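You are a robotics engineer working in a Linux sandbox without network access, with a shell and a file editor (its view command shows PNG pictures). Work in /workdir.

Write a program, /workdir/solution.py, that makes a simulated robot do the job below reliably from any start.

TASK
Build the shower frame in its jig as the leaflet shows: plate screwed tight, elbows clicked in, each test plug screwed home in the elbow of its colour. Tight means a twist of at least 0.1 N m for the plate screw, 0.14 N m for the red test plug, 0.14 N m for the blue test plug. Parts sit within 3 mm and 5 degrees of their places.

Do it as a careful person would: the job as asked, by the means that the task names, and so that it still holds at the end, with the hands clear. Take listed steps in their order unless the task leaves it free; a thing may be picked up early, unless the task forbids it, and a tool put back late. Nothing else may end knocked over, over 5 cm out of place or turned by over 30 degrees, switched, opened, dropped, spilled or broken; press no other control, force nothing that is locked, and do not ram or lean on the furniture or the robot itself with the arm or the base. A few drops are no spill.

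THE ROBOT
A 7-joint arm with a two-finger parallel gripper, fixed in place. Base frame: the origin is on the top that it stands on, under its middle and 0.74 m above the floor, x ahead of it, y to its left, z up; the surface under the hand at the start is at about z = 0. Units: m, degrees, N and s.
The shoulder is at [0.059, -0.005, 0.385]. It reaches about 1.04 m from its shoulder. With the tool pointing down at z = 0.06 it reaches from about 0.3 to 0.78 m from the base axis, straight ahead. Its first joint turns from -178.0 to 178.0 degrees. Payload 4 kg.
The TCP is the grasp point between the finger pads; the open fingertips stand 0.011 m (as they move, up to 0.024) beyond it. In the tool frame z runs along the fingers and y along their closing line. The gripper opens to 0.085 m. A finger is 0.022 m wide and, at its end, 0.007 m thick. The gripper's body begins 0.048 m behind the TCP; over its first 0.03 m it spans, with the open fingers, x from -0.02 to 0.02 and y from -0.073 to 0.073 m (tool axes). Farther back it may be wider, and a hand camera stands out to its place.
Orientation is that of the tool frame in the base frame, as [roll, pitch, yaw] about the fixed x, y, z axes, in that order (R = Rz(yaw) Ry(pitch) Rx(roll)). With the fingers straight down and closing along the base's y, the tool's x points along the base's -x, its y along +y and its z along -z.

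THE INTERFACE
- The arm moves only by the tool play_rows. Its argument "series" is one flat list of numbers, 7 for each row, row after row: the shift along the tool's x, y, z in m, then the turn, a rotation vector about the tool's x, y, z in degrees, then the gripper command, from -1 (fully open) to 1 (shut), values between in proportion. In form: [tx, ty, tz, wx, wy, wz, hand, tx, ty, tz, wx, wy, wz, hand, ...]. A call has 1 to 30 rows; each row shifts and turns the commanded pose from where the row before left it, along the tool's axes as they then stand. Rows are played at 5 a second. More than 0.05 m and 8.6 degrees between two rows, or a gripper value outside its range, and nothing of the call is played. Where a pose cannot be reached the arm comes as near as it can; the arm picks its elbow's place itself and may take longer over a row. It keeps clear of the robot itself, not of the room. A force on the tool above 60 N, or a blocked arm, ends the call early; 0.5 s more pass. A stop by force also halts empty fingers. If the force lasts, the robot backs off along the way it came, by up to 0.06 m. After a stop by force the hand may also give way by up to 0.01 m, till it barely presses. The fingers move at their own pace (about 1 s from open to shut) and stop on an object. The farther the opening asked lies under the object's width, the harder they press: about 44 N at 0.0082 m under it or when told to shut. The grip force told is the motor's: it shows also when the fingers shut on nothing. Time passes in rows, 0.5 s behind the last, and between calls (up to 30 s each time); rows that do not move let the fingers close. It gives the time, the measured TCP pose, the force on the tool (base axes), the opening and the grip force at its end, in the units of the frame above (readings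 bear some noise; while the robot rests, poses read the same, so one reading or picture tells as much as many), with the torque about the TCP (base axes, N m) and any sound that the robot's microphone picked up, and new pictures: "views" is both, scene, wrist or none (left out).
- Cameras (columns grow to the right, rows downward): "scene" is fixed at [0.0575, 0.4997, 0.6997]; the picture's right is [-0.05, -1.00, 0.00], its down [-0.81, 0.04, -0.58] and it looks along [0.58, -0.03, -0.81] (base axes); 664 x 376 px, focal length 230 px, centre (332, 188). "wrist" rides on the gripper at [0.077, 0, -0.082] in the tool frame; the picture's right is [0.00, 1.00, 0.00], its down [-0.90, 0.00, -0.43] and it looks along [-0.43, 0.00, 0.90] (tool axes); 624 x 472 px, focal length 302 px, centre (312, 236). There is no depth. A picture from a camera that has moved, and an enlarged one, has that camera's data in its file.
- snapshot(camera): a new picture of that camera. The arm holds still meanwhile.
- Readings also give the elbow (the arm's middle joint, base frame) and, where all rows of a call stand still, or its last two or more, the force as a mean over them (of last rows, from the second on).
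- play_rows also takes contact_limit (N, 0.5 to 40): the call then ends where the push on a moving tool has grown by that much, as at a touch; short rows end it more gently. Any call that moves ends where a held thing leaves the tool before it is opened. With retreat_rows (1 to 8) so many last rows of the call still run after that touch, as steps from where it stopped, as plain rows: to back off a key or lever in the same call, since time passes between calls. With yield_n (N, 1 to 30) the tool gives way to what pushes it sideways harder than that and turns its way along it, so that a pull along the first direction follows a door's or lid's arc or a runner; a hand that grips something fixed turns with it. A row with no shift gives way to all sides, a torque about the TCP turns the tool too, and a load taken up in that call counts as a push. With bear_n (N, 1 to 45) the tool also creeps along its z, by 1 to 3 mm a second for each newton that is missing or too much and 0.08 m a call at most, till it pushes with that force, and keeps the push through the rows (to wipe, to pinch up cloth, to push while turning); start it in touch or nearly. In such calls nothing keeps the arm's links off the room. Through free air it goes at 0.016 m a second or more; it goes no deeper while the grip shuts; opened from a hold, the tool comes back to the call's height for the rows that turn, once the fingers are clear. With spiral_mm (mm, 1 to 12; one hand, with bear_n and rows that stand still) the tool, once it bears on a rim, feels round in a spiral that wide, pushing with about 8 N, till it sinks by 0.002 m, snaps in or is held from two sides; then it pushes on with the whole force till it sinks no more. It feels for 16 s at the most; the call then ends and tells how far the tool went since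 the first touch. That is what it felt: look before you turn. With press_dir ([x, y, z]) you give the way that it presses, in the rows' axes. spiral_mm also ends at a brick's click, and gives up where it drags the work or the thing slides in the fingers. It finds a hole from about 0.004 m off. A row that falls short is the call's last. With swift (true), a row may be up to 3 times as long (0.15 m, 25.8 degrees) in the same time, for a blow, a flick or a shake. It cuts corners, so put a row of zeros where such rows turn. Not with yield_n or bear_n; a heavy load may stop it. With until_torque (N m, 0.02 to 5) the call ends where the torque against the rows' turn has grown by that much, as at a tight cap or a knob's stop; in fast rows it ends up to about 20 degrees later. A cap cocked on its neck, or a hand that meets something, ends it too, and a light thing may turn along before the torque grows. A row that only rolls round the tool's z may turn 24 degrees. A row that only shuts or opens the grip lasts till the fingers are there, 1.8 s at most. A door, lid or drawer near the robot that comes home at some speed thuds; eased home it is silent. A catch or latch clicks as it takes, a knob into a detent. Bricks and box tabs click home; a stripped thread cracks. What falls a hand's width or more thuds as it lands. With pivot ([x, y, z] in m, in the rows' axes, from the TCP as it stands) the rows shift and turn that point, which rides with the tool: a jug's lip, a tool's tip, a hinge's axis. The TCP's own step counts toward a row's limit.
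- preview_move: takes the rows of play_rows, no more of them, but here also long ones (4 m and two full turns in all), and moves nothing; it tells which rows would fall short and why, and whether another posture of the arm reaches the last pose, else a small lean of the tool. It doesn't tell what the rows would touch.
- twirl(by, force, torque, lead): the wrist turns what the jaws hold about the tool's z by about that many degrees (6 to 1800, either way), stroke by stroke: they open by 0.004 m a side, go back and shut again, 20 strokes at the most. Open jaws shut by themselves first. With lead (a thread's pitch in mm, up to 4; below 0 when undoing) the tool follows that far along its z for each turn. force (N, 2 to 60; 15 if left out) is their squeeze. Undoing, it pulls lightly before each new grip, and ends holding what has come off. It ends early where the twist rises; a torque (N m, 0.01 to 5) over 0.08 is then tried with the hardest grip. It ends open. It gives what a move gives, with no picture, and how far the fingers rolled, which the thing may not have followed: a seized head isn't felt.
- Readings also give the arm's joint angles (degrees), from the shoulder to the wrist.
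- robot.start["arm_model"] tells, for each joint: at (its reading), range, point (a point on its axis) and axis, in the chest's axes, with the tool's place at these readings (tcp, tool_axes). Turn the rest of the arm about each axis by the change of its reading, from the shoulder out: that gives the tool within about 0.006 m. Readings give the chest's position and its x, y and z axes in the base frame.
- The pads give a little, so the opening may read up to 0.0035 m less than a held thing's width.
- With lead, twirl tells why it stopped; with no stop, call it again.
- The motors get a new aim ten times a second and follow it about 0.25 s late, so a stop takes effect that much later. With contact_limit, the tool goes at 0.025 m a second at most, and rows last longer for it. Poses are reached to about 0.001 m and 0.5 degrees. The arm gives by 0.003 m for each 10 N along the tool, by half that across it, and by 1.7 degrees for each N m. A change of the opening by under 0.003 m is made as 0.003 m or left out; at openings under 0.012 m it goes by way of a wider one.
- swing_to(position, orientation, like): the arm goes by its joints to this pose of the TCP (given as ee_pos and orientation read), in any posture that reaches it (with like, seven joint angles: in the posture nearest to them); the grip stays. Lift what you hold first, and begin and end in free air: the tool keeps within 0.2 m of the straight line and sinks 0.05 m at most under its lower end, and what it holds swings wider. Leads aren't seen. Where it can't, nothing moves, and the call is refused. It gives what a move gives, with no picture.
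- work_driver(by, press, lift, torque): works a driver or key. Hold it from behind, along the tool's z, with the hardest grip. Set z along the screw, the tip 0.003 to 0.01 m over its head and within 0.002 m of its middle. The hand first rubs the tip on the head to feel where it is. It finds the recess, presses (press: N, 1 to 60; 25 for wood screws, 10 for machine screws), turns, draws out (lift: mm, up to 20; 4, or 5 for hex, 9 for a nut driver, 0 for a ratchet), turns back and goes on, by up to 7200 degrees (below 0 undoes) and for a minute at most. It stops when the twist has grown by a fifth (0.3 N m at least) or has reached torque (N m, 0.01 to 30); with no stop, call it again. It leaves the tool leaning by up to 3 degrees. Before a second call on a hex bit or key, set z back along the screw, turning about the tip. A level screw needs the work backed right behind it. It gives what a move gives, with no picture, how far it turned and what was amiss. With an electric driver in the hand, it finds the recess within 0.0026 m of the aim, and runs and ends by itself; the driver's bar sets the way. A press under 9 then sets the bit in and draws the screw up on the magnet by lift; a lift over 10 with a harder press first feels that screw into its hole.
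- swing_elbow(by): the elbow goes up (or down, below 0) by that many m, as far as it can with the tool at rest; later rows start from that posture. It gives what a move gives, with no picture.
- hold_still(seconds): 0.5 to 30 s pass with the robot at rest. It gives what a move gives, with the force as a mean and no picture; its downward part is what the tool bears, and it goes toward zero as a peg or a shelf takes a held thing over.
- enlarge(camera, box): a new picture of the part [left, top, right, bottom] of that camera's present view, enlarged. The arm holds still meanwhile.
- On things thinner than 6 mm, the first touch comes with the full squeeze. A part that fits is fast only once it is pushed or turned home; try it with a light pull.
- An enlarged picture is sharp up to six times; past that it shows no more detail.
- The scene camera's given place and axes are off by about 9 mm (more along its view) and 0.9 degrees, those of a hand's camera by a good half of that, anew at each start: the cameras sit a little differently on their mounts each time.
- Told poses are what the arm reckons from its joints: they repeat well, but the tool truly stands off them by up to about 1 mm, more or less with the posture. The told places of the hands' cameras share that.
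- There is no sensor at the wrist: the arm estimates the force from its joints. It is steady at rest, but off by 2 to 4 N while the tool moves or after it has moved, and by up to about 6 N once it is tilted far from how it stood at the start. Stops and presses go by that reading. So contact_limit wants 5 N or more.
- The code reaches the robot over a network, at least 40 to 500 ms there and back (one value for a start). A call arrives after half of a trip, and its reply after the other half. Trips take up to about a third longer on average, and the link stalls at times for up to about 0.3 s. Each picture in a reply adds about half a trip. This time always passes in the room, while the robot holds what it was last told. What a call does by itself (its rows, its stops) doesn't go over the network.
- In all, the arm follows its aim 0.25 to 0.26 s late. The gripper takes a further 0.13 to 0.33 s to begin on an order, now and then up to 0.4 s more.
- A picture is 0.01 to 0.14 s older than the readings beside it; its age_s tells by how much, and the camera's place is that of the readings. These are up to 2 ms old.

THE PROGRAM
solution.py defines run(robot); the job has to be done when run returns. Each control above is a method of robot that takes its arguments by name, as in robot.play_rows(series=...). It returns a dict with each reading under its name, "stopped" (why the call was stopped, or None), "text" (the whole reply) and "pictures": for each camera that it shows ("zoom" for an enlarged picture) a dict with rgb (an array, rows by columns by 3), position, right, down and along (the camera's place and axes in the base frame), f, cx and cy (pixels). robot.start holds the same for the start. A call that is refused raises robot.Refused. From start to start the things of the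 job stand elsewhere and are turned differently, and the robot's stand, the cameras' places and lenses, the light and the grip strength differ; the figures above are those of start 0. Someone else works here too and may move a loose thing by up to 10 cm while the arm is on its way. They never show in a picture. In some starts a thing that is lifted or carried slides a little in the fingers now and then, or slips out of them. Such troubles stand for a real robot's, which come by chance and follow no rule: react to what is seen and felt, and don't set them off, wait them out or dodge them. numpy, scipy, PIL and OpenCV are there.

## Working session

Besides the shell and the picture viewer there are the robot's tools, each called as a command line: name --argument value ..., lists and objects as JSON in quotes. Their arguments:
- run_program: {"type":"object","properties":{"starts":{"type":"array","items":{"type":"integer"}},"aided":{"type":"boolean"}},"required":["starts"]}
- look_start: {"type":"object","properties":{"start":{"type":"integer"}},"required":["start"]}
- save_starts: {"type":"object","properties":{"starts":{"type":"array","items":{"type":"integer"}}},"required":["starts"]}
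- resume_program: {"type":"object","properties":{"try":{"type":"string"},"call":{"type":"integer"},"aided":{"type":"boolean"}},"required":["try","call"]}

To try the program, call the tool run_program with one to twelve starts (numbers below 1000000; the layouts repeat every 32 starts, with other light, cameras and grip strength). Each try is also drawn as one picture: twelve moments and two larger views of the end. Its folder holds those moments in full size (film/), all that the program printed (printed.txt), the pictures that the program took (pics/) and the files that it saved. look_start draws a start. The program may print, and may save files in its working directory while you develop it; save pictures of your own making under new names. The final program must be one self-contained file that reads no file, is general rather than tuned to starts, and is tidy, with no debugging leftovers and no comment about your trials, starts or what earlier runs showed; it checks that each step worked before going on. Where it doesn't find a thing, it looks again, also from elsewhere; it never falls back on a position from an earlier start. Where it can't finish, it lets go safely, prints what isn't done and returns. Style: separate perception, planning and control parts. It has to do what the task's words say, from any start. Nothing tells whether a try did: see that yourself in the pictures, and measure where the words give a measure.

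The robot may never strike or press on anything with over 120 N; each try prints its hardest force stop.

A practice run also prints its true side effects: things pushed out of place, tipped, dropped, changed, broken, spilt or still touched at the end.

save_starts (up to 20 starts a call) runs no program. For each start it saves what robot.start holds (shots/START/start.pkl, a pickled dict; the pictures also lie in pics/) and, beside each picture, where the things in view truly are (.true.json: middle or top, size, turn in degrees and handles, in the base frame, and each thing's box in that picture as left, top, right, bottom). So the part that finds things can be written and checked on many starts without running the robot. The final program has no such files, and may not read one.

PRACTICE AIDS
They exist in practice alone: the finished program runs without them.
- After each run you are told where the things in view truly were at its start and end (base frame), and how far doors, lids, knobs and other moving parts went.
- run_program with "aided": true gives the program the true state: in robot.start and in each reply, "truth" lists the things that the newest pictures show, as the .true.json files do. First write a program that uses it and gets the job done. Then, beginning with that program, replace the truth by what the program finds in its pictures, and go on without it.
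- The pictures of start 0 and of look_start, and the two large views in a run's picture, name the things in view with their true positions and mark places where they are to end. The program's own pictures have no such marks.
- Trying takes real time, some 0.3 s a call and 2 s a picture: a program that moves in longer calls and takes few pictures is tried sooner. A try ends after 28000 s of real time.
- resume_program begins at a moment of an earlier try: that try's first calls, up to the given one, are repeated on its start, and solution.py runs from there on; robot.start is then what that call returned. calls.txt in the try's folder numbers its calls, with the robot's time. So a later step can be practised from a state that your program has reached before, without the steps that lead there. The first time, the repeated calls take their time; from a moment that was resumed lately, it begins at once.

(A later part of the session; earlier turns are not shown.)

```bash
cd /workdir && wc -l src/*.py && cat src/60_skills.py
```

```text
   244 src/10_geometry.py
   163 src/20_parts.py
    50 src/22_patterns.py
   252 src/30_perception.py
   113 src/32_finding.py
   132 src/33_tumbled.py
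   210 src/34_scene.py
   434 src/40_planning.py
   122 src/42_grasps.py
   110 src/50_control.py
   457 src/60_skills.py
   409 src/70_job.py
  2696 total


# =============================================================================
# Skills: looking, finding, picking up and putting down
# =============================================================================

def count_near(points, point):
    """How many of some points stand for the same small thing as a given one."""
    return sum(np.linalg.norm(other - point) < 8 * MM for other in points)


class Looker:
    """Takes the hand about by free ways and keeps the scene up to date."""

    def __init__(self, robot):
        self.arm, self.camera, self.scene = Arm(robot), Camera(), Scene()
        self.reach = Reach(robot.start)
        self.planner = Planner(self.reach, self.scene)
        self.first_picture = robot.start["pictures"]["wrist"]
        self.load, self.overview = None, []
        self.specks, self.blanks, self.doubts, self.misses = [], [], [], []

    def travel(self, goal):
        """Takes the hand to a pose by a free way."""
        arm, step = self.arm, 0.03 if self.load else 0.042
        for _ in range(6):
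            up, hops, down = self.planner.route(arm.aim, arm.joints, goal, arm.opening, self.load)
            if gap(up[0], up[-1])[0] > self.planner.NO_CLIMB:
                arm.follow(paced(up, step))
                self.check_load()
                continue
            there = all(self.hop(joints) for joints in hops)
            if there and np.any(np.greater(gap(down[0], goal), (0.01 * MM, 0.01))):
                there = arm.follow(paced(down, step), rest=2)
            self.check_load()
            if there:
                return arm.trust_readings()
        raise Trouble(f"the arm didn't get through: {arm.stopped or 'it fell short'}")

    def hop(self, joints):
        """Swings the arm into a posture or, if that is refused, takes the tool along the same way by rows."""
        arm, reach = self.arm, self.reach
        try:
            return arm.swing(reach.pose_of(joints), joints)
        except arm.robot.Refused:
            return arm.follow(paced([arm.aim, *reach.sweep(arm.joints, joints)[1:]], 0.03), rest=2)

    def visit(self, spots):
        """Takes the open hand to the first of some poses to which there is a free way."""
        self.arm.grip(FULL_OPENING)
        for spot in itertools.islice(spots, 8):
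            with contextlib.suppress(NoWay):
                return self.travel(spot)
        raise NoWay("found no place to look from")

    def check_load(self):
        if self.load and self.arm.opening < self.load.width - min(4 * MM, self.load.width / 2):
            thing, hold, _ = self.load
            thing.pose, self.load = self.arm.pose @ hold, None
            thing.pose[2, 3], thing.lost = self.scene.level, True
            raise Trouble(f"the {thing.name} has left the fingers")

    def look(self, point=None, radius=None):
        """A view from where the hand is, enlarged round a point if a radius is given."""
        state = self.arm.pose, self.arm.opening, self.camera, self.load
        box = radius and View(self.first_picture, *state).box_round(point + np.vstack([np.eye(3), -np.eye(3)]) * radius)
        return View(self.arm.picture(box), *state)

    def look_at(self, thing):
        """A view that is enlarged if the thing is small."""
        return self.look() if thing.size > 0.06 else self.look(thing.middle, thing.size / 2 + 8 * MM)

    def look_down_at(self, point, distance, radius=None, patch=0.0):
        """A view from about straight over a point."""
        self.visit(self.planner.viewpoints(point, distance, self.arm.aim, self.camera.mount, patch))
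        return self.look(point, radius)

    def sweep(self, azimuths, roll, leans):
        for azimuth, lean in zip(azimuths, itertools.cycle(leans)):
            self.travel(self.reach.polar(0.36, azimuth, 0.36, roll, (lean, -10)))
            self.overview.append(self.look())

    def overlook(self):
        """Sweeps the camera over the whole bench, there and back."""
        scene, self.overview = self.scene, []
        self.arm.grip(FULL_OPENING)
        self.sweep((80, 50, 20, -10), 90, (18, 0))
        jig = scene.jig.pose
        if jig is None:
            matches = scene.chart(self.overview).match(scene.jig.pattern, scene.jig.yaws, scene.vacant, 1)
            jig = matches[0][1] if matches else np.eye(4)
        ahead = heading(jig[:3, 0])
        self.sweep(np.arange(-40, ahead - 71, -30), 90, (0,))
        self.sweep(np.linspace(ahead - 75, min(ahead + 78, 85), 6), -90, (-18, -18, 0, -18, -8, -8))
        return self.overview

    def survey(self):
        """Calibrates the camera and finds the jig and the kit."""
        arm, scene = self.arm, self.scene
        arm.move(shift(z=max(0, 0.36 - arm.pose[2, 3])) @ arm.pose)
        self.overlook()
        scene.level = self.camera.calibrate(self.overview)
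        chart = scene.chart(self.overview)
        if not scene.search(chart, scene.jig):
            raise Trouble("can't find the jig")
        for thing in scene.things:
            if thing.pattern and thing.pose is None:
                scene.search(chart, thing)
        self.specks = scene.specks(chart)[:8]
        if all(stud.pose is not None for stud in scene.studs):
            scene.studs.sort(key=lambda stud: stud.pose[:3, 3] @ scene.jig.pose[:3, 1])

    def views_round(self, point, distance, count=3, apart=15, radius=None, taken=()):
        """Views of a spot from a few sides, which lie so many degrees apart and from those already taken."""
        views, mount = [], self.camera.mount
        self.arm.grip(FULL_OPENING)
        for spot in self.planner.viewpoints(point, distance, self.arm.aim, mount):
            eye = (spot @ mount)[:3, 3]
            if all(angle_between(eye - point, view.pose[:3, 3] - point) > apart for view in [*taken, *views]):
                with contextlib.suppress(NoWay):
                    self.travel(spot)
                    views.append(self.look(point, radius))
            if len(views) == count:
                break
        if not views:
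            raise NoWay("found no place to look from")
        return views

    def hunt(self, thing):
        """Finds a thing that isn't where it was, or whose place isn't known."""
        last, near = thing.pose, None if thing.pose is None else thing.middle
        thing.pose = None
        try:
            found = self.hunt_screw(thing, near) if thing in self.scene.screws else self.hunt_part(thing, near, last)
        finally:
            thing.lost = thing.pose is None
            thing.pose = last if thing.lost else thing.pose
        if not found:
            raise Trouble(f"can't find the {thing.name}")
        self.misses = []

    def look_round(self, thing):
        """Sees whether the loose things near one still lie where they did, and finds those that don't."""
        others = [other for other in self.scene.loose_near(thing, 0.2) if not other.lost]
        view = self.look_down_at(thing.middle, 0.33) if others else None
        for other in others:
            found = fit(other.shape, other.pose, [view], (3 * MM, 3 * MM, 0, 0, 0, 2), self.scene.bodies(other))
            if found.count > 50 and found.support < 0.7 * other.sure:
                with contextlib.suppress(Trouble):
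                    self.hunt(other)

    def hunt_part(self, thing, near, last):
        """Looks round a point and then all over the bench: for the thing on its foot, and else on any side."""
        scene = self.scene
        for centre, span in [(near, 0.25)] * (near is not None) + [(scene.jig.pose[:3, 3], 0.7)]:
            views = self.views_round(centre, 0.36, 4) if centre is near else self.overlook()
            if scene.search(scene.chart(views, centre[:2], (span + 0.1, span + 0.1)), thing, 0.68 * (thing.colours is not None)):
                return True
            if centre is near and scene.search_from(views, thing, [last], 0.72):
                return True
            spots = [] if thing.colours is None else [scene.guess(views, thing, centre[:2], span, self.misses)]
            if spots and centre is near and np.linalg.norm((spots[0] - near)[:2]) > 0.05:
                spots.append(scene.ground(near + 0.2 * EZ) + 0.02 * EZ)
            for spot in spots:
                with contextlib.suppress(NoWay):
                    views = self.views_round(spot, 0.19 + 0.45 * thing.size, 5, 28)
                    if scene.search_anyhow(views, thing, spot[:2], 0.06 + 0.6 * thing.size):
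                        return True
                self.misses.append(spot)
        return False

    def screw_places(self, near):
        """Points at which a screw may lie: round the point where it was, then all over the bench."""
        scene = self.scene

        def fresh(views, counts, *area):
            points = []
            for height, count in zip(LEDGES, counts):
                specks = scene.specks(scene.chart(views, *area, height=height))
                points += [point for point in specks if not count_near(self.blanks, point)][:count]
            return points

        if near is not None:
            yield scene.ground(near + 0.2 * EZ)
            points = fresh(self.views_round(near, 0.27), (6, 5, 3), near[:2], (0.2, 0.2))
            yield from sorted(points, key=lambda point: np.linalg.norm((point - near)[:2]))
        while self.specks:
            yield self.specks.pop(0)
        yield from fresh(self.overlook(), (8, 3, 2))

    def check_place(self, screw, point):
        """Takes a close look at a point, and from two more sides at what seems to be a screw. Tells how well one shows."""
        with contextlib.suppress(NoWay):
            if self.scene.bears(point[None])[0]:
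                view = self.look_down_at(point, 0.17, 0.025, 8 * MM)
                poses = self.scene.screw_poses(screw, point, view)
                if poses:
                    views = self.views_round(apply(poses[0], (0, 0, -6 * MM)), 0.17, 2, 20, 0.025, [view])
                    return self.scene.confirm_screw(screw, poses, [view, *views])
        return 0

    def hunt_screw(self, screw, near):
        """Takes the first screw that shows plainly; if none does, the best of the doubtful ones that is least tried."""
        doubtful = []
        for point in self.screw_places(near):
            merit = self.check_place(screw, point)
            if merit > 0.55:
                return True
            if merit > screw.sure:
                doubtful.append((merit - 0.2 * count_near(self.doubts, screw.middle), len(doubtful), screw.pose))
            else:
                self.blanks.append(point)
            screw.pose = None
        if doubtful:
            screw.pose = max(doubtful)[2]
            self.doubts.append(screw.middle)
        return bool(doubtful)

    def refit(self, thing, views, reach, height=1.0, frame=None, tilt=0.0):
        """Corrects a thing's pose, which may be off by reach and height millimetres. Tells how well it showed; 0 if not."""
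        others = self.scene.bodies(thing, self.load and self.load.thing)
        slack = (reach * MM, reach * MM, height * MM, tilt, tilt, min(15, np.degrees(2 * reach * MM / thing.size)))
        found = fit(thing.shape, thing.pose, views, slack, others, shift(*thing.middle) if frame is None else frame)
        if found.support > thing.sure and found.count > 30:
            thing.pose = found.pose
            return found.merit
        return 0

    def sight(self, thing, tool):
        """Views a thing from near, if it can be done with the hand turned like the given tool pose."""
        distance, mount = 0.15 + 0.5 * thing.size, self.camera.mount
        spots = [shift(*(thing.middle - apply(tool, mount[:3, 3] + scale * distance * turn(EY, -22)[:3, 2]))) @ tool
                 for scale in (1, 1.15, 0.9, 1.4)]
        self.visit(spot for spot in itertools.chain(spots, self.planner.viewpoints(thing.middle, distance, tool, mount))
                   if self.planner.effort(spot) < 2.5 and self.planner.clearance(spot, FULL_OPENING) > 0.015
                   and not (thing in self.scene.screws and self.scene.hidden(thing.middle, apply(spot, mount[:3, 3]), thing)))
        return self.look_at(thing)


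class Handler(Looker):
    """Picks things up and sets them down."""

    def fetch(self, thing, grasps, seats, **how):
        """Takes a thing up for one of the seats, by way of free bench if it lies badly. Returns that seat's number."""
        planner, screw = self.planner, thing in self.scene.screws
        for moved in range(4):
            if thing.pose is None or thing.lost:
                self.hunt(thing)
            self.look_round(thing)
            if planner.choose(thing, grasps, seats, 3 if screw and not moved else np.inf):
                break
            way = planner.way_to_turn(thing, grasps[0], seats[0][:3, 3]) if screw else planner.way_to_clear(thing)
            if way:
                self.relocate(thing, *way, **how)
            else:
                self.make_room(thing)
        return self.pick(thing, grasps, seats, **how)

    def relocate(self, thing, grasps, spots, **how):
        self.set_down(spots[self.pick(thing, grasps, spots, **how)])

    def make_room(self, thing):
        """Takes away a loose part that hems a thing in, or else drags the thing into the open."""
        scene = self.scene
        for other in scene.loose_near(thing, 0.05):
            way = other not in (scene.stand, scene.driver) and not other.lost and self.planner.way_to_clear(other)
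            if way:
                self.relocate(other, *way)
                return self.hunt(other)
        self.drag(thing)

    def drag(self, thing):
        """Slides a hemmed-in part into the open under the tips of the shut fingers, if it still lies there."""
        arm, thing.lost = self.arm, True
        if self.refit(thing, self.views_round(thing.middle, 0.17 + 0.45 * thing.size, 2, 25), 6, 1.5):
            tool, slide = self.planner.way_to_drag(thing)
            arm.grip(0)
            self.travel(shift(z=0.03) @ tool)
            if not arm.move(shift(z=-6 * MM) @ tool, 0.002, contact_limit=6):
                arm.move(slide @ arm.aim, 0.003, bear_n=8, press_dir=(-tool[2, :3]).tolist())
                arm.aim, thing.pose = arm.pose, slide @ thing.pose
            arm.move(shift(z=0.035) @ arm.aim, 0.01)

    def approach(self, thing, grasps, seats):
        """Brings the open fingers over a thing, looking as they go. Returns the grasp, the seat and the way left."""
        def plan():
            choice = self.planner.choose(thing, grasps, seats)
            if choice is None:
                thing.lost = thing in self.scene.screws
                raise Trouble(f"found no way to take the {thing.name}")
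            return choice

        for _ in range(3):
            if thing.pose is None or thing.lost:
                self.hunt(thing)
            tilt = 4.0 * (thing not in self.scene.screws and thing.size < 0.1 and angle_between(thing.pose[:3, 2], EZ) > 5)
            thing.lost = not self.refit(thing, [self.sight(thing, plan()[0].on(thing))], 8, 1.5, tilt=tilt)
            if thing.lost:
                continue
            grasp, seat, opening = plan()
            tool, body = grasp.on(thing), apply(thing.pose, thing.shape.probes)
            near = body[np.linalg.norm(body - tool[:3, 3], axis=1) < 0.12]
            rise = (near[:, 2].max() + 0.012 - apply(tool, hand_shape(round(opening, 3)).probes)[:, 2].min()) * way_out(tool)
            self.arm.grip(opening)
            self.planner.failed.append(tool)
            self.travel(shift(*rise) @ tool)
            view = self.look_at(thing)
            thing.lost = not (self.refit(thing, [view], 3, tilt=tilt) or self.scene.hidden(thing.middle, view.pose[:3, 3], thing))
            if not thing.lost:
                return grasp, seat, rise
        raise Trouble(f"the {thing.name} isn't where it was seen")

    def pick(self, thing, grasps, seats, feel=False, height=0.012):
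        """Takes a thing up so that it can go on one of the seats. Returns that seat's number.

        With feel, the fingertips go down till they touch what the thing lies on.
        """
        arm = self.arm
        grasp, seat, rise = self.approach(thing, grasps, seats)
        tool = grasp.on(thing)
        arm.settle(shift(*rise) @ tool)
        if arm.move(shift(z=4 * MM * feel) @ tool, 0.005, contact_limit=9) and feel:
            arm.move(shift(z=-3 * MM) @ tool, 0.0015, contact_limit=6)
            thing.pose[2, 3] += np.clip((arm.pose - tool)[2, 3], -1.5 * MM, 1.5 * MM)
        if (arm.pose - tool)[2, 3] > 3 * MM:
            raise Trouble(f"the fingers met something on their way down to the {thing.name}")
        self.lift(thing, grasp, height)
        self.planner.failed.pop()
        self.blanks = []
        return [other is seat for other in seats].index(True)

    def lift(self, thing, grasp, height):
        """Shuts the fingers on a thing, raises it a little and sees how it sits."""
        arm = self.arm
        arm.grip(0)
        tumbled = thing not in self.scene.screws and angle_between(thing.pose[:3, 2], EZ) > 15
        wider = 2 * MM + 3 * MM * tumbled + 0.035 * abs(grasp.askew[1, 2])
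        if not (3 * MM < arm.opening if grasp.rough else -4 * MM < arm.opening - grasp.width < wider):
            thing.lost = tumbled or thing in self.scene.screws
            raise Trouble(f"the fingers closed to {arm.opening / MM:.0f} mm on the {thing.name}")
        width = 6 * MM if grasp.rough else min(arm.opening, grasp.width)
        self.load = Load(thing, grasp.askew @ inv(arm.pose) @ thing.pose, width)
        arm.move(shift(z=height) @ arm.aim, 0.008, rest=1)
        if not grasp.rough:
            self.weigh_up(self.look_at_load())

    def look_at_load(self):
        self.check_load()
        self.load.thing.pose = self.arm.pose @ self.load.hold
        return self.look_at(self.load.thing)

    def weigh_up(self, view):
        """Sees how the load sits in the fingers, where it may have slid."""
        thing, hold, width = self.load
        pads = view.tool @ shift(z=fingertip(view.opening) - min(0.01, width / 3))

        def settled(pose, slide, sag):
            return fit(thing.shape, pose, [view], (slide, 1.5 * MM, slide, 1.5, sag, 1.5), frame=pads)

        found = settled(view.tool @ hold, MM, 1.5)
        slid = settled(settled(view.tool @ hold, 2.5 * MM if thing.size < 0.03 else 14 * MM, 10).pose, MM, 1.5)
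        found = slid if slid.support > found.support + (0.15 if thing.size < 0.03 else 0.03) else found
        if found.support < thing.sure:
            raise Trouble(f"can't make out the {thing.name} in the fingers")
        self.load = Load(thing, inv(view.tool) @ found.pose, width)

    def straighten(self, tip):
        """Takes a round load to hang along the fingers, its tip where it was seen, if it nearly does."""
        hold = self.load.hold
        if angle_between(hold[:3, 2], -EZ) < 4:
            straight = tool_down((0, 0, 0), heading(hold[:3, 0]))
            self.load = self.load._replace(hold=shift(*(apply(hold, tip) - apply(straight, tip))) @ straight)

    def line_up(self, seat, height, guides, peeks=()):
        """Brings the load to a height over seat(), which follows the guides as they are seen again."""
        views = []
        for peek in peeks:
            spots = [shift(*np.multiply(peek, scale)) @ shift(z=height) @ seat() @ inv(self.load.hold)
                     for scale in (1, 0.7, 0.4)]
            for spot in [spot for spot in spots if self.planner.is_free([spot, spot], 0.015, self.arm.opening, self.load)][:1]:
                self.travel(spot)
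                views.append(self.look())
        self.travel(shift(z=height) @ seat() @ inv(self.load.hold))
        views.append(self.look_at_load())
        self.weigh_up(views[-1])
        for guide in guides:
            known = guide.pose
            if self.refit(guide, views, 2, frame=seat() if len(guides) == 1 else None) < 0.25:
                guide.pose = known

    def lower(self, seat, entry, offsets, force=10, above=1.5 * MM, beyond=2.5 * MM):
        """Sets the load on its seat, slowly from the entry height on. Returns the seat as it was felt.

        Where the load is pushed aside on its way it follows that push; where it meets a rim it tries beside it.
        """
        arm, offsets, followed = self.arm, list(offsets), 0
        place = seat @ shift(*(np.array(offsets.pop(0)) * MM))
        while True:
            tool = place @ inv(self.load.hold)
            arm.settle(shift(z=entry) @ tool)
            arm.move(shift(z=-beyond) @ tool, 0.002, contact_limit=force)
            self.check_load()
            left = arm.pose @ self.load.hold - place
            if left[2, 3] < above:
                return place
            if np.hypot(*left[:2, 3]) > 0.9 * MM and followed < 3:
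                place, followed = shift(*(1.3 * left[:2, 3])) @ place, followed + 1
            elif offsets:
                place = seat @ shift(*(np.array(offsets.pop(0)) * MM))
            else:
                raise Trouble(f"the {self.load.thing.name} stays {left[2, 3] / MM:.0f} mm over its seat")

    def let_go(self, spare=4 * MM, rise=0.05):
        """Opens the fingers and rises clear of the load."""
        arm, (thing, hold, _) = self.arm, self.load
        thing.pose, self.load = arm.pose @ hold, None
        arm.grip(min(FULL_OPENING, max(arm.opening + 2 * spare + 2 * MM, 13 * MM)))
        arm.move(shift(*rise * way_out(arm.aim)) @ arm.aim, 0.02, rest=1)

    def put_aside(self):
        """Sets the load down on free bench or, if there is no way there, on what lies under it."""
        thing, hold, width = self.load
        thing.pose = self.arm.pose @ hold
        for spot in self.planner.places_to_release(thing, Grasp(inv(hold), width, (), 0)):
            with contextlib.suppress(NoWay):
                return self.set_down(spot)
        self.sink()
        self.planner.failed.append(thing.pose @ inv(hold))

    def set_down(self, spot):
        self.travel(shift(z=0.02) @ spot @ inv(self.load.hold))
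        self.sink()

    def sink(self):
        """Lowers the load till it touches, and lets it go."""
        arm, (thing, hold, _) = self.arm, self.load
        height = apply(arm.aim @ hold, thing.shape.probes)[:, 2].min() - self.scene.level
        arm.move(shift(z=-height - 4 * MM) @ arm.aim, 0.003, contact_limit=7)
        self.check_load()
        self.let_go()
        thing.lost = thing not in self.scene.screws

    def press_down(self, tool, opening, height, done):
        """Comes down from a height and presses with the fingertips, harder and harder till done() is true."""
        arm = self.arm
        arm.grip(opening)
        self.travel(shift(z=height) @ tool)
        arm.settle(shift(z=height - 2 * MM) @ tool)
        if not arm.move(shift(z=-5 * MM) @ tool, 0.002, contact_limit=6):
            for force in (25, 35, 45):
                if not done():
                    arm.bear(force)
            if not done():
                arm.move(shift(z=-2.5 * MM) @ arm.aim, 0.001, rest=2)
            arm.bear(2)
        arm.move(shift(z=0.03 + height) @ arm.aim, 0.01)
        return done()
```

View /tmp/a.png

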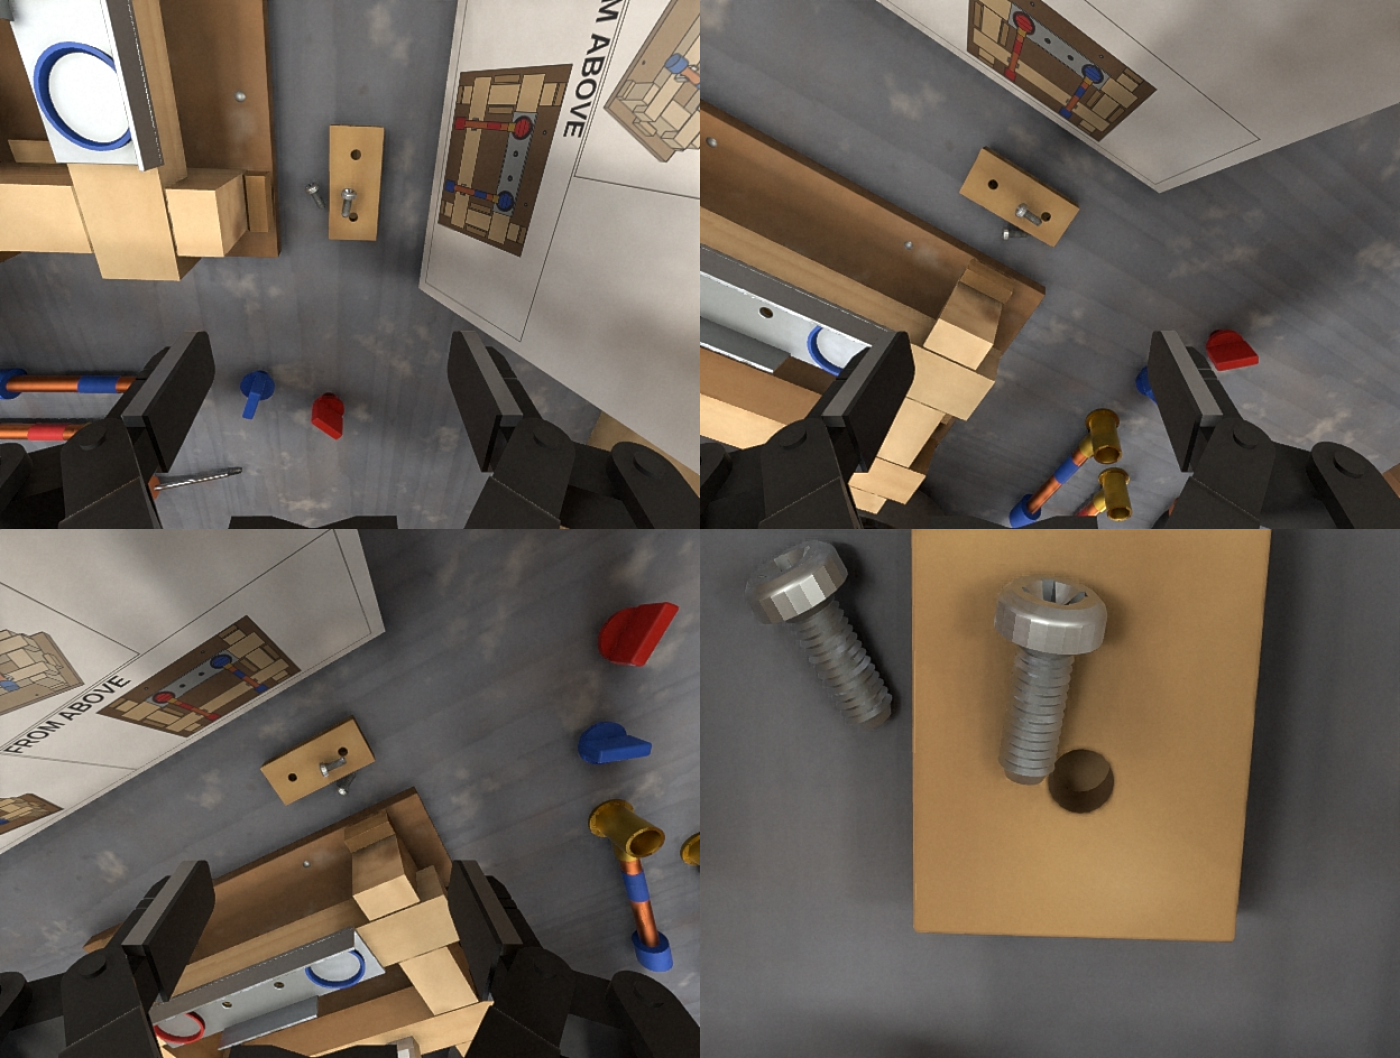

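```bash
cd /workdir && cat src/34_scene.py && cat src/42_grasps.py
```

```text
class Thing:
    """Something on the bench, with its pose as last seen."""

    def __init__(self, name, shape, pattern=None, yaws=(0,), slack=(8, 6, 3), spins=(0,), sure=0.38):
        self.name, self.shape, self.pattern, self.yaws, self.spins = name, shape, pattern, yaws, spins
        self.sure = sure
        self.slack = (slack[0] * MM, slack[1] * MM, 0, 0, 0, slack[2])
        self.pose = self.marks = self.colours = None
        self.size = float(np.ptp(shape.bounds, axis=0).max())
        self.lost = self.riding = False

    @property
    def middle(self):
        return apply(self.pose, np.mean(self.shape.bounds, axis=0))


class Scene:
    """Where the jig, the kit and the things round them are."""

    def __init__(self):
        def board(name, shape, x, y, z, step):
            return Thing(name, shape, wood_pattern(x, y, z), range(-90, 90, step), (12, 7, step + 1))

        self.level, self.bench_colour = 0.0, None
        self.room, self.pedestal = room_shape(), pedestal_shape()
        self.jig = board("jig", jig_shape(), 128, 182, 15, 3)
        self.stand = board("screw stand", stand_shape(), 40, 18, 15, 8)
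        self.leaflet = Thing("leaflet", leaflet_shape(), leaflet_pattern(), range(-90, 90, 2), (8, 20, 2))
        self.driver = Thing("screwdriver", driver_shape(), driver_pattern(), range(0, 360, 4), (3, 5, 6), (0, 180), 0.25)
        self.clip_noggin = board("clip noggin", with_clips(noggin_shape()), 170, 22.5, 32, 2)
        self.drilled_noggin = board("drilled noggin", with_inserts(noggin_shape()), 170, 22.5, 32, 2)
        self.clip_noggin.marks, self.drilled_noggin.marks = with_clips(Shape()), with_inserts(Shape())
        self.studs = [board(f"{which} stud", stud_shape(), 110, 19, 55, 3) for which in ("first", "second")]
        self.plate = Thing("mixer plate", with_rings(plate_shape()), plate_pattern(), range(0, 360, 2), (5, 5, 3))
        self.plate.marks = with_rings(Shape())
        self.elbows = {colour: Thing(f"{colour} elbow", elbow_shape(), elbow_pattern(colour), range(0, 360, 3))
                       for colour in COLOURS}
        self.plugs = {colour: Thing(f"{colour} test plug", plug_shape(), plug_pattern(colour), slack=(6, 6, 14),
                                    spins=range(0, 180, 20)) for colour in COLOURS}
        self.screws = [Thing(f"{which} plate screw", screw_shape()) for which in ("first", "second")]
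        self.things = [self.jig, self.leaflet, self.drilled_noggin, self.clip_noggin, *self.studs, self.stand,
                       self.plate, *self.elbows.values(), *self.plugs.values(), self.driver, *self.screws]

    def bodies(self, *without):
        """The (shape, pose) pairs of what stands on the bench."""
        return [(self.pedestal, np.eye(4))] + [(thing.shape, thing.pose) for thing in self.things
                                               if thing.pose is not None and not thing.riding and thing not in without]

    def loose_near(self, thing, distance):
        """The other things that lie loose on the bench within a distance of one, the nearest first; no screws."""
        def away(other):
            return other.shape.distance(apply(inv(other.pose), [thing.middle]))[0]

        return sorted((other for other in self.things
                       if other not in (thing, self.jig, self.leaflet, *self.screws) and other.pose is not None
                       and not other.riding and away(other) < distance
                       and apply(other.pose, other.shape.probes)[:, 2].min() < self.level + 8 * MM), key=away)

    def chart(self, views, centre=(0.3, 0.05), span=(0.65, 0.9), height=0.0):
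        chart = Chart(views, self.level + height, np.subtract(centre, span), np.add(centre, span))
        self.bench_colour = chart.balance(self.bench_colour)
        return chart

    def on_bench(self, spots, margin=0.0):
        """Which spots lie on the bench, and not under the robot's own foot."""
        if self.jig.pose is None:
            return np.linalg.norm(spots, axis=1) < 0.6
        x, y, _ = apply(inv(self.jig.pose), np.insert(spots, 2, 0, axis=1)).T
        return ((x > margin - 0.4) & (x < 0.41 - margin) & (np.abs(y) < 0.66 - margin)
                & (self.pedestal.distance(np.insert(spots, 2, 0.05, axis=1)) > 0.015))

    def vacant(self, spots, *without, margin=0.0):
        """Which spots lie on the bench and under none of the known things."""
        vacant = self.on_bench(spots, margin)
        for shape, pose in self.bodies(*without)[1:]:
            local = apply(inv(pose), np.insert(spots, 2, 0, axis=1))[:, :2]
            vacant &= np.any((local < shape.bounds[0][:2]) | (local > shape.bounds[1][:2]), axis=1)
        return vacant

    def merit(self, thing, found, views):
        """How well a fit shows. A part's marks count for or against it, where they would be in sight."""
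        if not thing.marks:
            return found.merit
        bodies = [*self.bodies(thing), (thing.shape, found.pose)]
        marks = fit(thing.marks, found.pose, views, np.zeros(6), bodies)
        support = 0 if thing is self.plate and rings_swapped(found.pose, views, bodies) else marks.support
        return found.merit + 0.6 * (support - 0.33) * min(1, marks.count / 170)

    def search(self, chart, thing, sure=0.0):
        """Looks for a thing on a chart and keeps the pose at which its edges show best."""
        matches = chart.match(thing.pattern, thing.yaws, lambda spots: self.vacant(spots, thing), 4)
        others = self.bodies(thing)
        fits = [fit(thing.shape, pose @ turn(EZ, spin), chart.views, thing.slack, others)
                for score, pose in matches if score > 0.6 * matches[0][0] for spin in thing.spins]
        fits = [found for found in fits if found.merit > thing.sure and self.merit(thing, found, chart.views) > sure]
        if thing.marks:
            fits = [fit(thing.marks, found.pose, chart.views, np.zeros(6), others) for found in fits]
            fits = [found for found in fits if found.support > 0.3]
        thing.pose = max(fits, key=lambda found: found.support).pose if fits else None
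        if thing.pose is not None and thing.colours is None:
            thing.colours = palette(colour_cells(colours_at(apply(thing.pose, thing.shape.filling), chart.views, others)))
        return thing.pose is not None

    def guess(self, views, thing, centre, span, misses):
        """About where round a point the views show a thing's colours, away from where it was missed twice."""
        def allowed(cells):
            tries = sum(np.linalg.norm((cells - miss)[:, :2], axis=1) < 0.1 for miss in misses)
            return self.on_bench(cells[:, :2]) & (tries < 2)

        cells = Hull(views, thing.colours, self.bodies(thing), self.level, centre, span, span / 50).likeliest(thing.shape, allowed)
        return cells[np.linalg.norm(cells - cells[0], axis=1) < thing.size].mean(0)

    def search_anyhow(self, views, thing, centre, span):
        """Looks round a point for a thing that may lie on any side, and on top of other things."""
        on_foot = [thing.pose] if self.search(self.chart(views, centre, span + np.full(2, 0.1)), thing) else []
        for height in LEDGES[1:]:
            chart = self.chart(views, centre, span + np.full(2, 0.1), height)
            on_foot += [pose for _, pose in chart.match(thing.pattern, thing.yaws, self.on_bench, 1)]
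        if self.search_from(views, thing, on_foot, 0.7):
            return True
        hull = Hull(views, thing.colours, self.bodies(thing), self.level, centre, span)
        return self.search_from(views, thing, [*on_foot, *hull.poses(thing.shape)], thing.sure + 0.2,
                                lambda pose: 0.28 * hull.fill_at(apply(pose, thing.shape.filling)))

    def search_from(self, views, thing, poses, sure, bonus=lambda pose: 0):
        """Fits a thing freely, starting from each of some rough poses, and keeps the best if that is good enough."""
        others, middle = self.bodies(thing), thing.shape.filling.mean(0)
        levers = np.linalg.norm(np.cross(np.eye(3)[:, None], thing.shape.probes - middle), axis=2).max(1)
        slack = np.r_[8 * MM, 8 * MM, 8 * MM, np.minimum(20, np.degrees(8 * MM / levers))]

        def settled(pose, scale, effort):
            return fit(thing.shape, pose, views, scale * slack, others, pose @ shift(*middle), effort=effort)

        def is_apart(pose):
            return all(np.mean(shape.distance(apply(inv(place) @ pose, thing.shape.filling)) < 0) < 0.3 for shape, place in others)

        rough = [settled(pose, 1, 120000) for pose in poses if is_apart(pose)]
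        rough = sorted(rough, key=lambda found: self.merit(thing, found, views))[-3:]
        fits = [settled(settled(found.pose, 0.6, 120000).pose, 0.2, 9000) for found in rough]
        merits = [self.merit(thing, found, views) + bonus(found.pose) for found in fits]
        thing.pose = fits[np.argmax(merits)].pose if fits and max(merits) > sure else None
        return thing.pose is not None

    def bears(self, points):
        """Which points lie on free bench or on top of a known thing, with room for a screw."""
        def inside(rise, *without):
            return np.any([shape.distance(apply(inv(pose), points + rise * EZ)) < 0 for shape, pose in self.bodies(*without)], axis=0)

        free = self.vacant(points[:, :2]) & (self.pedestal.distance(points + 0.07 * EZ) > 0.02)
        return np.where(points[:, 2] < self.level + 2 * MM, free, inside(-2 * MM, self.leaflet, self.driver, *self.plugs.values()) & ~inside(6 * MM))

    def hidden(self, point, eye, *without, radius=0.0):
        """The share of a level patch round a point that lies behind the known things, but for those it belongs to."""
        patch, behind = point + radius * np.array([0 * EX, EX, EY, -EX, -EY]), False
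        for shape, pose in self.bodies(*without):
            local = apply(inv(pose), patch)
            distances = shape.distance(local)
            if distances[0] > 2 * MM:
                behind |= (distances > 0) & shape.hides(apply(inv(pose), eye), local)
        return np.mean(behind)

    def specks(self, chart):
        """Spots on a chart at which a screw may lie, the likeliest first."""
        points = chart.specks(self.bodies())
        return list(points[self.bears(points)])

    def ground(self, point):
        """Where a thing that falls from a point comes down."""
        return point - EZ * min(point[2] - self.level, *(shape.entry(apply(inv(pose), point), -pose[2:3, :3])[0]
                                                         for shape, pose in self.bodies(*self.screws)))

    def screw_merit(self, screw, found, views):
        """How well a fit shows a screw: not at all where none can be; the thread of one that lies counts for or against."""
        spine = apply(found.pose, np.outer((2, -7, -16), EZ) * MM)
        lying, sight = abs(found.pose[2, 2]) < 0.87, unit(views[0].pose[:3, 3] - spine[1])
        gaps = {thing: thing.shape.distance(apply(inv(thing.pose), spine))
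                for thing in self.things if thing is not screw and thing.pose is not None}
        borne = min(spine[:, 2].min() - self.level, *(gaps[thing].min() for thing in gaps if thing is not self.leaflet)) < 8 * MM
        sunk = spine[:, 2].min() < self.level - 3 * MM or any(head < 0 or lying and shank < -2.5 * MM for head, shank, _ in gaps.values())
        twin = any(np.linalg.norm(np.cross(sight, other.middle - spine[1])) < 5 * MM for other in self.screws if other in gaps)
        if sunk or twin or not borne:
            return 0
        thread = ramp(max(thread_depth(view, found.pose) for view in views), 0.06, 0.18)
        return found.merit + (0.27 * thread - 0.17 if lying else -0.1)

    def screw_poses(self, screw, point, view):
        """The likeliest poses near a point of a screw that lies there, or stands in a hole, on its tip or on its head."""
        others, ground = self.bodies(screw), shift(*self.ground(point + 6 * MM * EZ))
        starts = [(lying_screw(0, 0, 0, yaw) @ shift(z=5 * MM), (14 * MM, 14 * MM, 0, 0, 0, 11)) for yaw in range(0, 360, 20)]
        starts += [(shift(x * MM, y * MM) @ pose, (4 * MM, 4 * MM, 2 * MM, 0, 0, 0))
                   for x, y in itertools.product((-9, -3, 3, 9), repeat=2)
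                   for pose in (shift(z=7 * MM), shift(z=16 * MM), shift(z=4 * MM) @ turn(EY, 180))]
        fits = [fit(screw.shape, ground @ pose, [view], slack, others, ground, effort=25000) for pose, slack in starts]
        poses = []
        for merit, i in sorted(((self.screw_merit(screw, found, [view]), i) for i, found in enumerate(fits)), reverse=True):
            if merit > 0.3 and all(np.dot(gap(fits[i].pose, pose), (1, MM / 10)) > 3 * MM for pose in poses):
                poses.append(fits[i].pose)
        return poses[:3]

    def confirm_screw(self, screw, poses, views):
        """Fits a screw to all views, from poses that the first shows at an unsure depth. Tells how well it shows."""
        others, sight = self.bodies(screw), unit(views[0].pose[:3, 3] - poses[0][:3, 3])
        starts = [shift(*depth * MM * sight) @ pose for pose in poses for depth in (0, -6, 6, -12, 12)]
        fits = [fit(screw.shape, pose, views, (2 * MM, 2 * MM, 3 * MM, 9, 9, 12), others,
                    shift(*apply(pose, (0, 0, -6 * MM))) @ inv(stood_on(sight)), effort=25000) for pose in starts]
        merits = [self.screw_merit(screw, found, views) for found in fits]
        screw.pose = fits[np.argmax(merits)].pose
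        return max(merits)


Load = collections.namedtuple("Load", "thing hold width")


class Grasp(collections.namedtuple("Grasp", "tool width spares cost rough askew", defaults=[False, np.eye(4)])):
    """The tool's pose in a thing's axes. The hand may come askew to that; closing then tips the thing into line."""

    def on(self, thing):
        return thing.pose @ self.tool @ self.askew


def pinches(spots, width, leans=(0,), spares=(10, 6, 3.5)):
    """Grasps in a thing's axes that close across it. A spot is (x, y, z of the fingertips, yaw, cost)."""
    grasps = []
    for (x, y, z, yaw, cost), flip, lean in itertools.product(spots, (0, 180), leans):
        sine = np.sin(np.radians(lean))
        tips = flat(x * MM, y * MM, z * MM, yaw + flip) @ shift(-9 * MM * sine, 0, 8 * MM * abs(sine))
        tool = tips @ turn(EY, lean) @ tool_down((0, 0, fingertip(width * MM)), 0)
        grasps.append(Grasp(tool, width * MM, [spare * MM for spare in spares], cost + abs(lean) / 25))
    return grasps


def or_askew(grasps):
    """The grasps, and the same with the hand tipped sideways, away from something that stands close by."""
    def tipped(grasp, degrees):
        tips = shift(z=fingertip(grasp.width) - 6 * MM)
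        return grasp._replace(askew=tips @ turn(EX, degrees) @ inv(tips), cost=grasp.cost + abs(degrees) / 4,
                              spares=[grasp.spares[-1] + abs(degrees) / 8 * MM])

    return grasps + [tipped(grasp, degrees) for grasp in grasps for degrees in (7, -7, 13, -13)]


LEANS = (0, 12, -12, 24, -24, 36, -36)


def stud_grasps():
    return or_askew(pinches([(0, 0, 38, 0, 0), (0, 0, 46, 0, 0.7)], 38, LEANS))


def noggin_grasps(shape):
    """Only those in which the cameras keep clear of the noggin itself."""
    spots = [(x, 0, z, 0, abs(x) / 20 + (z - 7) / 16) for x in (0, 20, -20, 40, -40) for z in (7, 18)]
    return [grasp for grasp in or_askew(pinches(spots, 45, (0, 12, -12))) + pinches(spots, 45, (24, -24))
            if distance_between(hand_shape(0.049, True), grasp.tool, shape, np.eye(4), 5 * MM) > MM]


def plate_grasps():
    across = pinches([(0, 0, 4, 0, 0), (15, 0, 4, 0, 0.5), (-15, 0, 4, 0, 0.5)], 52, LEANS, (8, 4, 2.5))
    flanges = pinches([(0, 24.9, 5, 0, 1), (0, -24.9, 5, 0, 1.3)], 2.2, LEANS, (8, 6))
    return across + flanges


def slanted_screw_grasps():
    """The pads' lower corners take a lying screw's head, so that the shank stands out well before the tips."""
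    grasps, depth = [], 3 * MM
    for slant, cost in ((50, 0), (46, 0.4), (42, 1)):
        sine, cosine = np.sin(np.radians(slant)), np.cos(np.radians(slant))
        aside = 11 * MM + (depth * cosine - 5.6 * MM) / sine
        tool = (shift(z=1.7 * MM) @ turn(EY, slant - 79) @ tool_down((0, 0, 0), 180)
                @ shift(aside, 0, depth - fingertip(11 * MM)))
        grasps.append(Grasp(tool, 11 * MM, (5 * MM, 3 * MM), cost))
    return grasps


def upright_screw_grasps():
    return pinches([(0, 0, -2.7, 90, 0)], 11, spares=(4, 3))


def lying_screw_grasps():
    """From above: across the head, or else roughly, closing in any direction on whatever comes between the pads."""
    grasps = pinches([(x, 0, -5.4, 0, abs(x - 1.5) / 10) for x in (1.5, -5, 8)], 11, (0, 15, -15, 30, -30), (5, 3, 2))
    for yaw, aside in itertools.product(range(15, 180, 15), (0, -3, 3, -6, 6, -8.5, 8.5, -10.5, 10.5)):
        sine, cosine = np.sin(np.radians(yaw)), np.cos(np.radians(yaw))
        outline = np.array([(4, 4), (4, -4), (0, 5.4), (0, -5.4), (-16, 2.5), (-16, -2.5)]) @ (-sine, cosine)
        along, across = np.mean([outline.min(), outline.max()]), aside - 4 * cosine
        spot = across * cosine - along * sine, across * sine + along * cosine, -5.4, yaw, 1.5 + (aside / 8) ** 2
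        grasps += [grasp._replace(rough=True) for grasp in pinches([spot], np.ptp(outline), (0, 10, -10, 20, -20), (4, 2))]
    return [grasp._replace(tool=turn(EY, -79) @ grasp.tool) for grasp in grasps]


def elbow_grasps():
    return pinches([(90, 0, 4, 0, 0), (72, 0, 4, 0, 0.5), (50, 0, 4, 0, 1)], 15, LEANS)


def plug_grasps():
    return pinches([(0, 0, 18, 0, 0)], 9.6, LEANS) + pinches([(0, 0, 13, 90, 0.3)], 33.4, LEANS, (7, 4))


def all_round(centre, axis, width, depths, cost=0.0):
    """Grasps that close along an axis through a centre, from all sides, the fingertips at depths beyond it."""
    across = shift(*np.multiply(centre, MM)) @ inv(stood_on(np.array(axis, float))) @ turn(EX, 90)
    return [Grasp(frame @ turn(EY, side) @ shift(z=depth * MM - fingertip(width * MM)), width * MM,
                  (8 * MM, 4 * MM), cost + (depths[0] - depth) / 12) for side in range(0, 360, 15) for depth in depths
            for frame in (across, across @ turn(EX, 180))]


@functools.cache
def tumbled_grasps(name):
    """Grasps for a part that may lie on any side."""
    def round_part(centre, axis, width, depths, cost=0.0):
        return [grasp for angle in range(0, 180, 20)
                for grasp in all_round(centre, turn(axis, angle)[:3, :3] @ EY, width, depths, cost)]

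    if "stud" in name:
        return (all_round((0, 0, 31), EY, 38, (4, -6, -16)) + all_round((0, 0, 31.5), EZ, 63, (8, 0, -7))
                + [grasp for y in (0, -8, 8) for grasp in all_round((0, y, 55), EX, 74, (-2, -5), 0.5)])
    if "noggin" in name:
        return ([grasp for x in (0, -25, 25, -70, 70) for axis, width in ((EY, 45), (EZ, 32))
                 for grasp in all_round((x, 0, 16), axis, width, (6, -1, -7), abs(x) / 25)]
                + [grasp for x, y in itertools.product((-162.2, 162.2), (0, -11, 11))
                   for grasp in all_round((x, y, 8), EX, 15.6, (6, 2, -2), 2)])
    if "plate" in name:
        return all_round((0, 0, 10), EY, 52, (6, 0)) + [
            grasp for y in (-24.9, 24.9)
            for grasp in all_round((0, y, 11), EY, 2.2, (6, 2), 0.5) + all_round((0, y, 9.5), EZ, 19, (12, 6), 1)]
    if "elbow" in name:
        return ([grasp for x in (90, 60, 120) for grasp in round_part((x, 0, 14), EX, 15, (8, 4), abs(x - 90) / 40)]
                + round_part((0, 0, 30), EZ, 27.6, (6, 0), 1.5))
    return (all_round((0, 0, 28), EY, 9.6, (8, 2, -4)) + all_round((0, 0, 27), EX, 33.4, (8, 2))
            + round_part((0, 0, 14.4), EZ, 32, (8, 3), 0.5) + round_part((0, 0, -1), EZ, 20.6, (6, 2), 1.5)
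            + all_round((0, 0, 18.5), EZ, 37, (8, 2, -2), 1))
```

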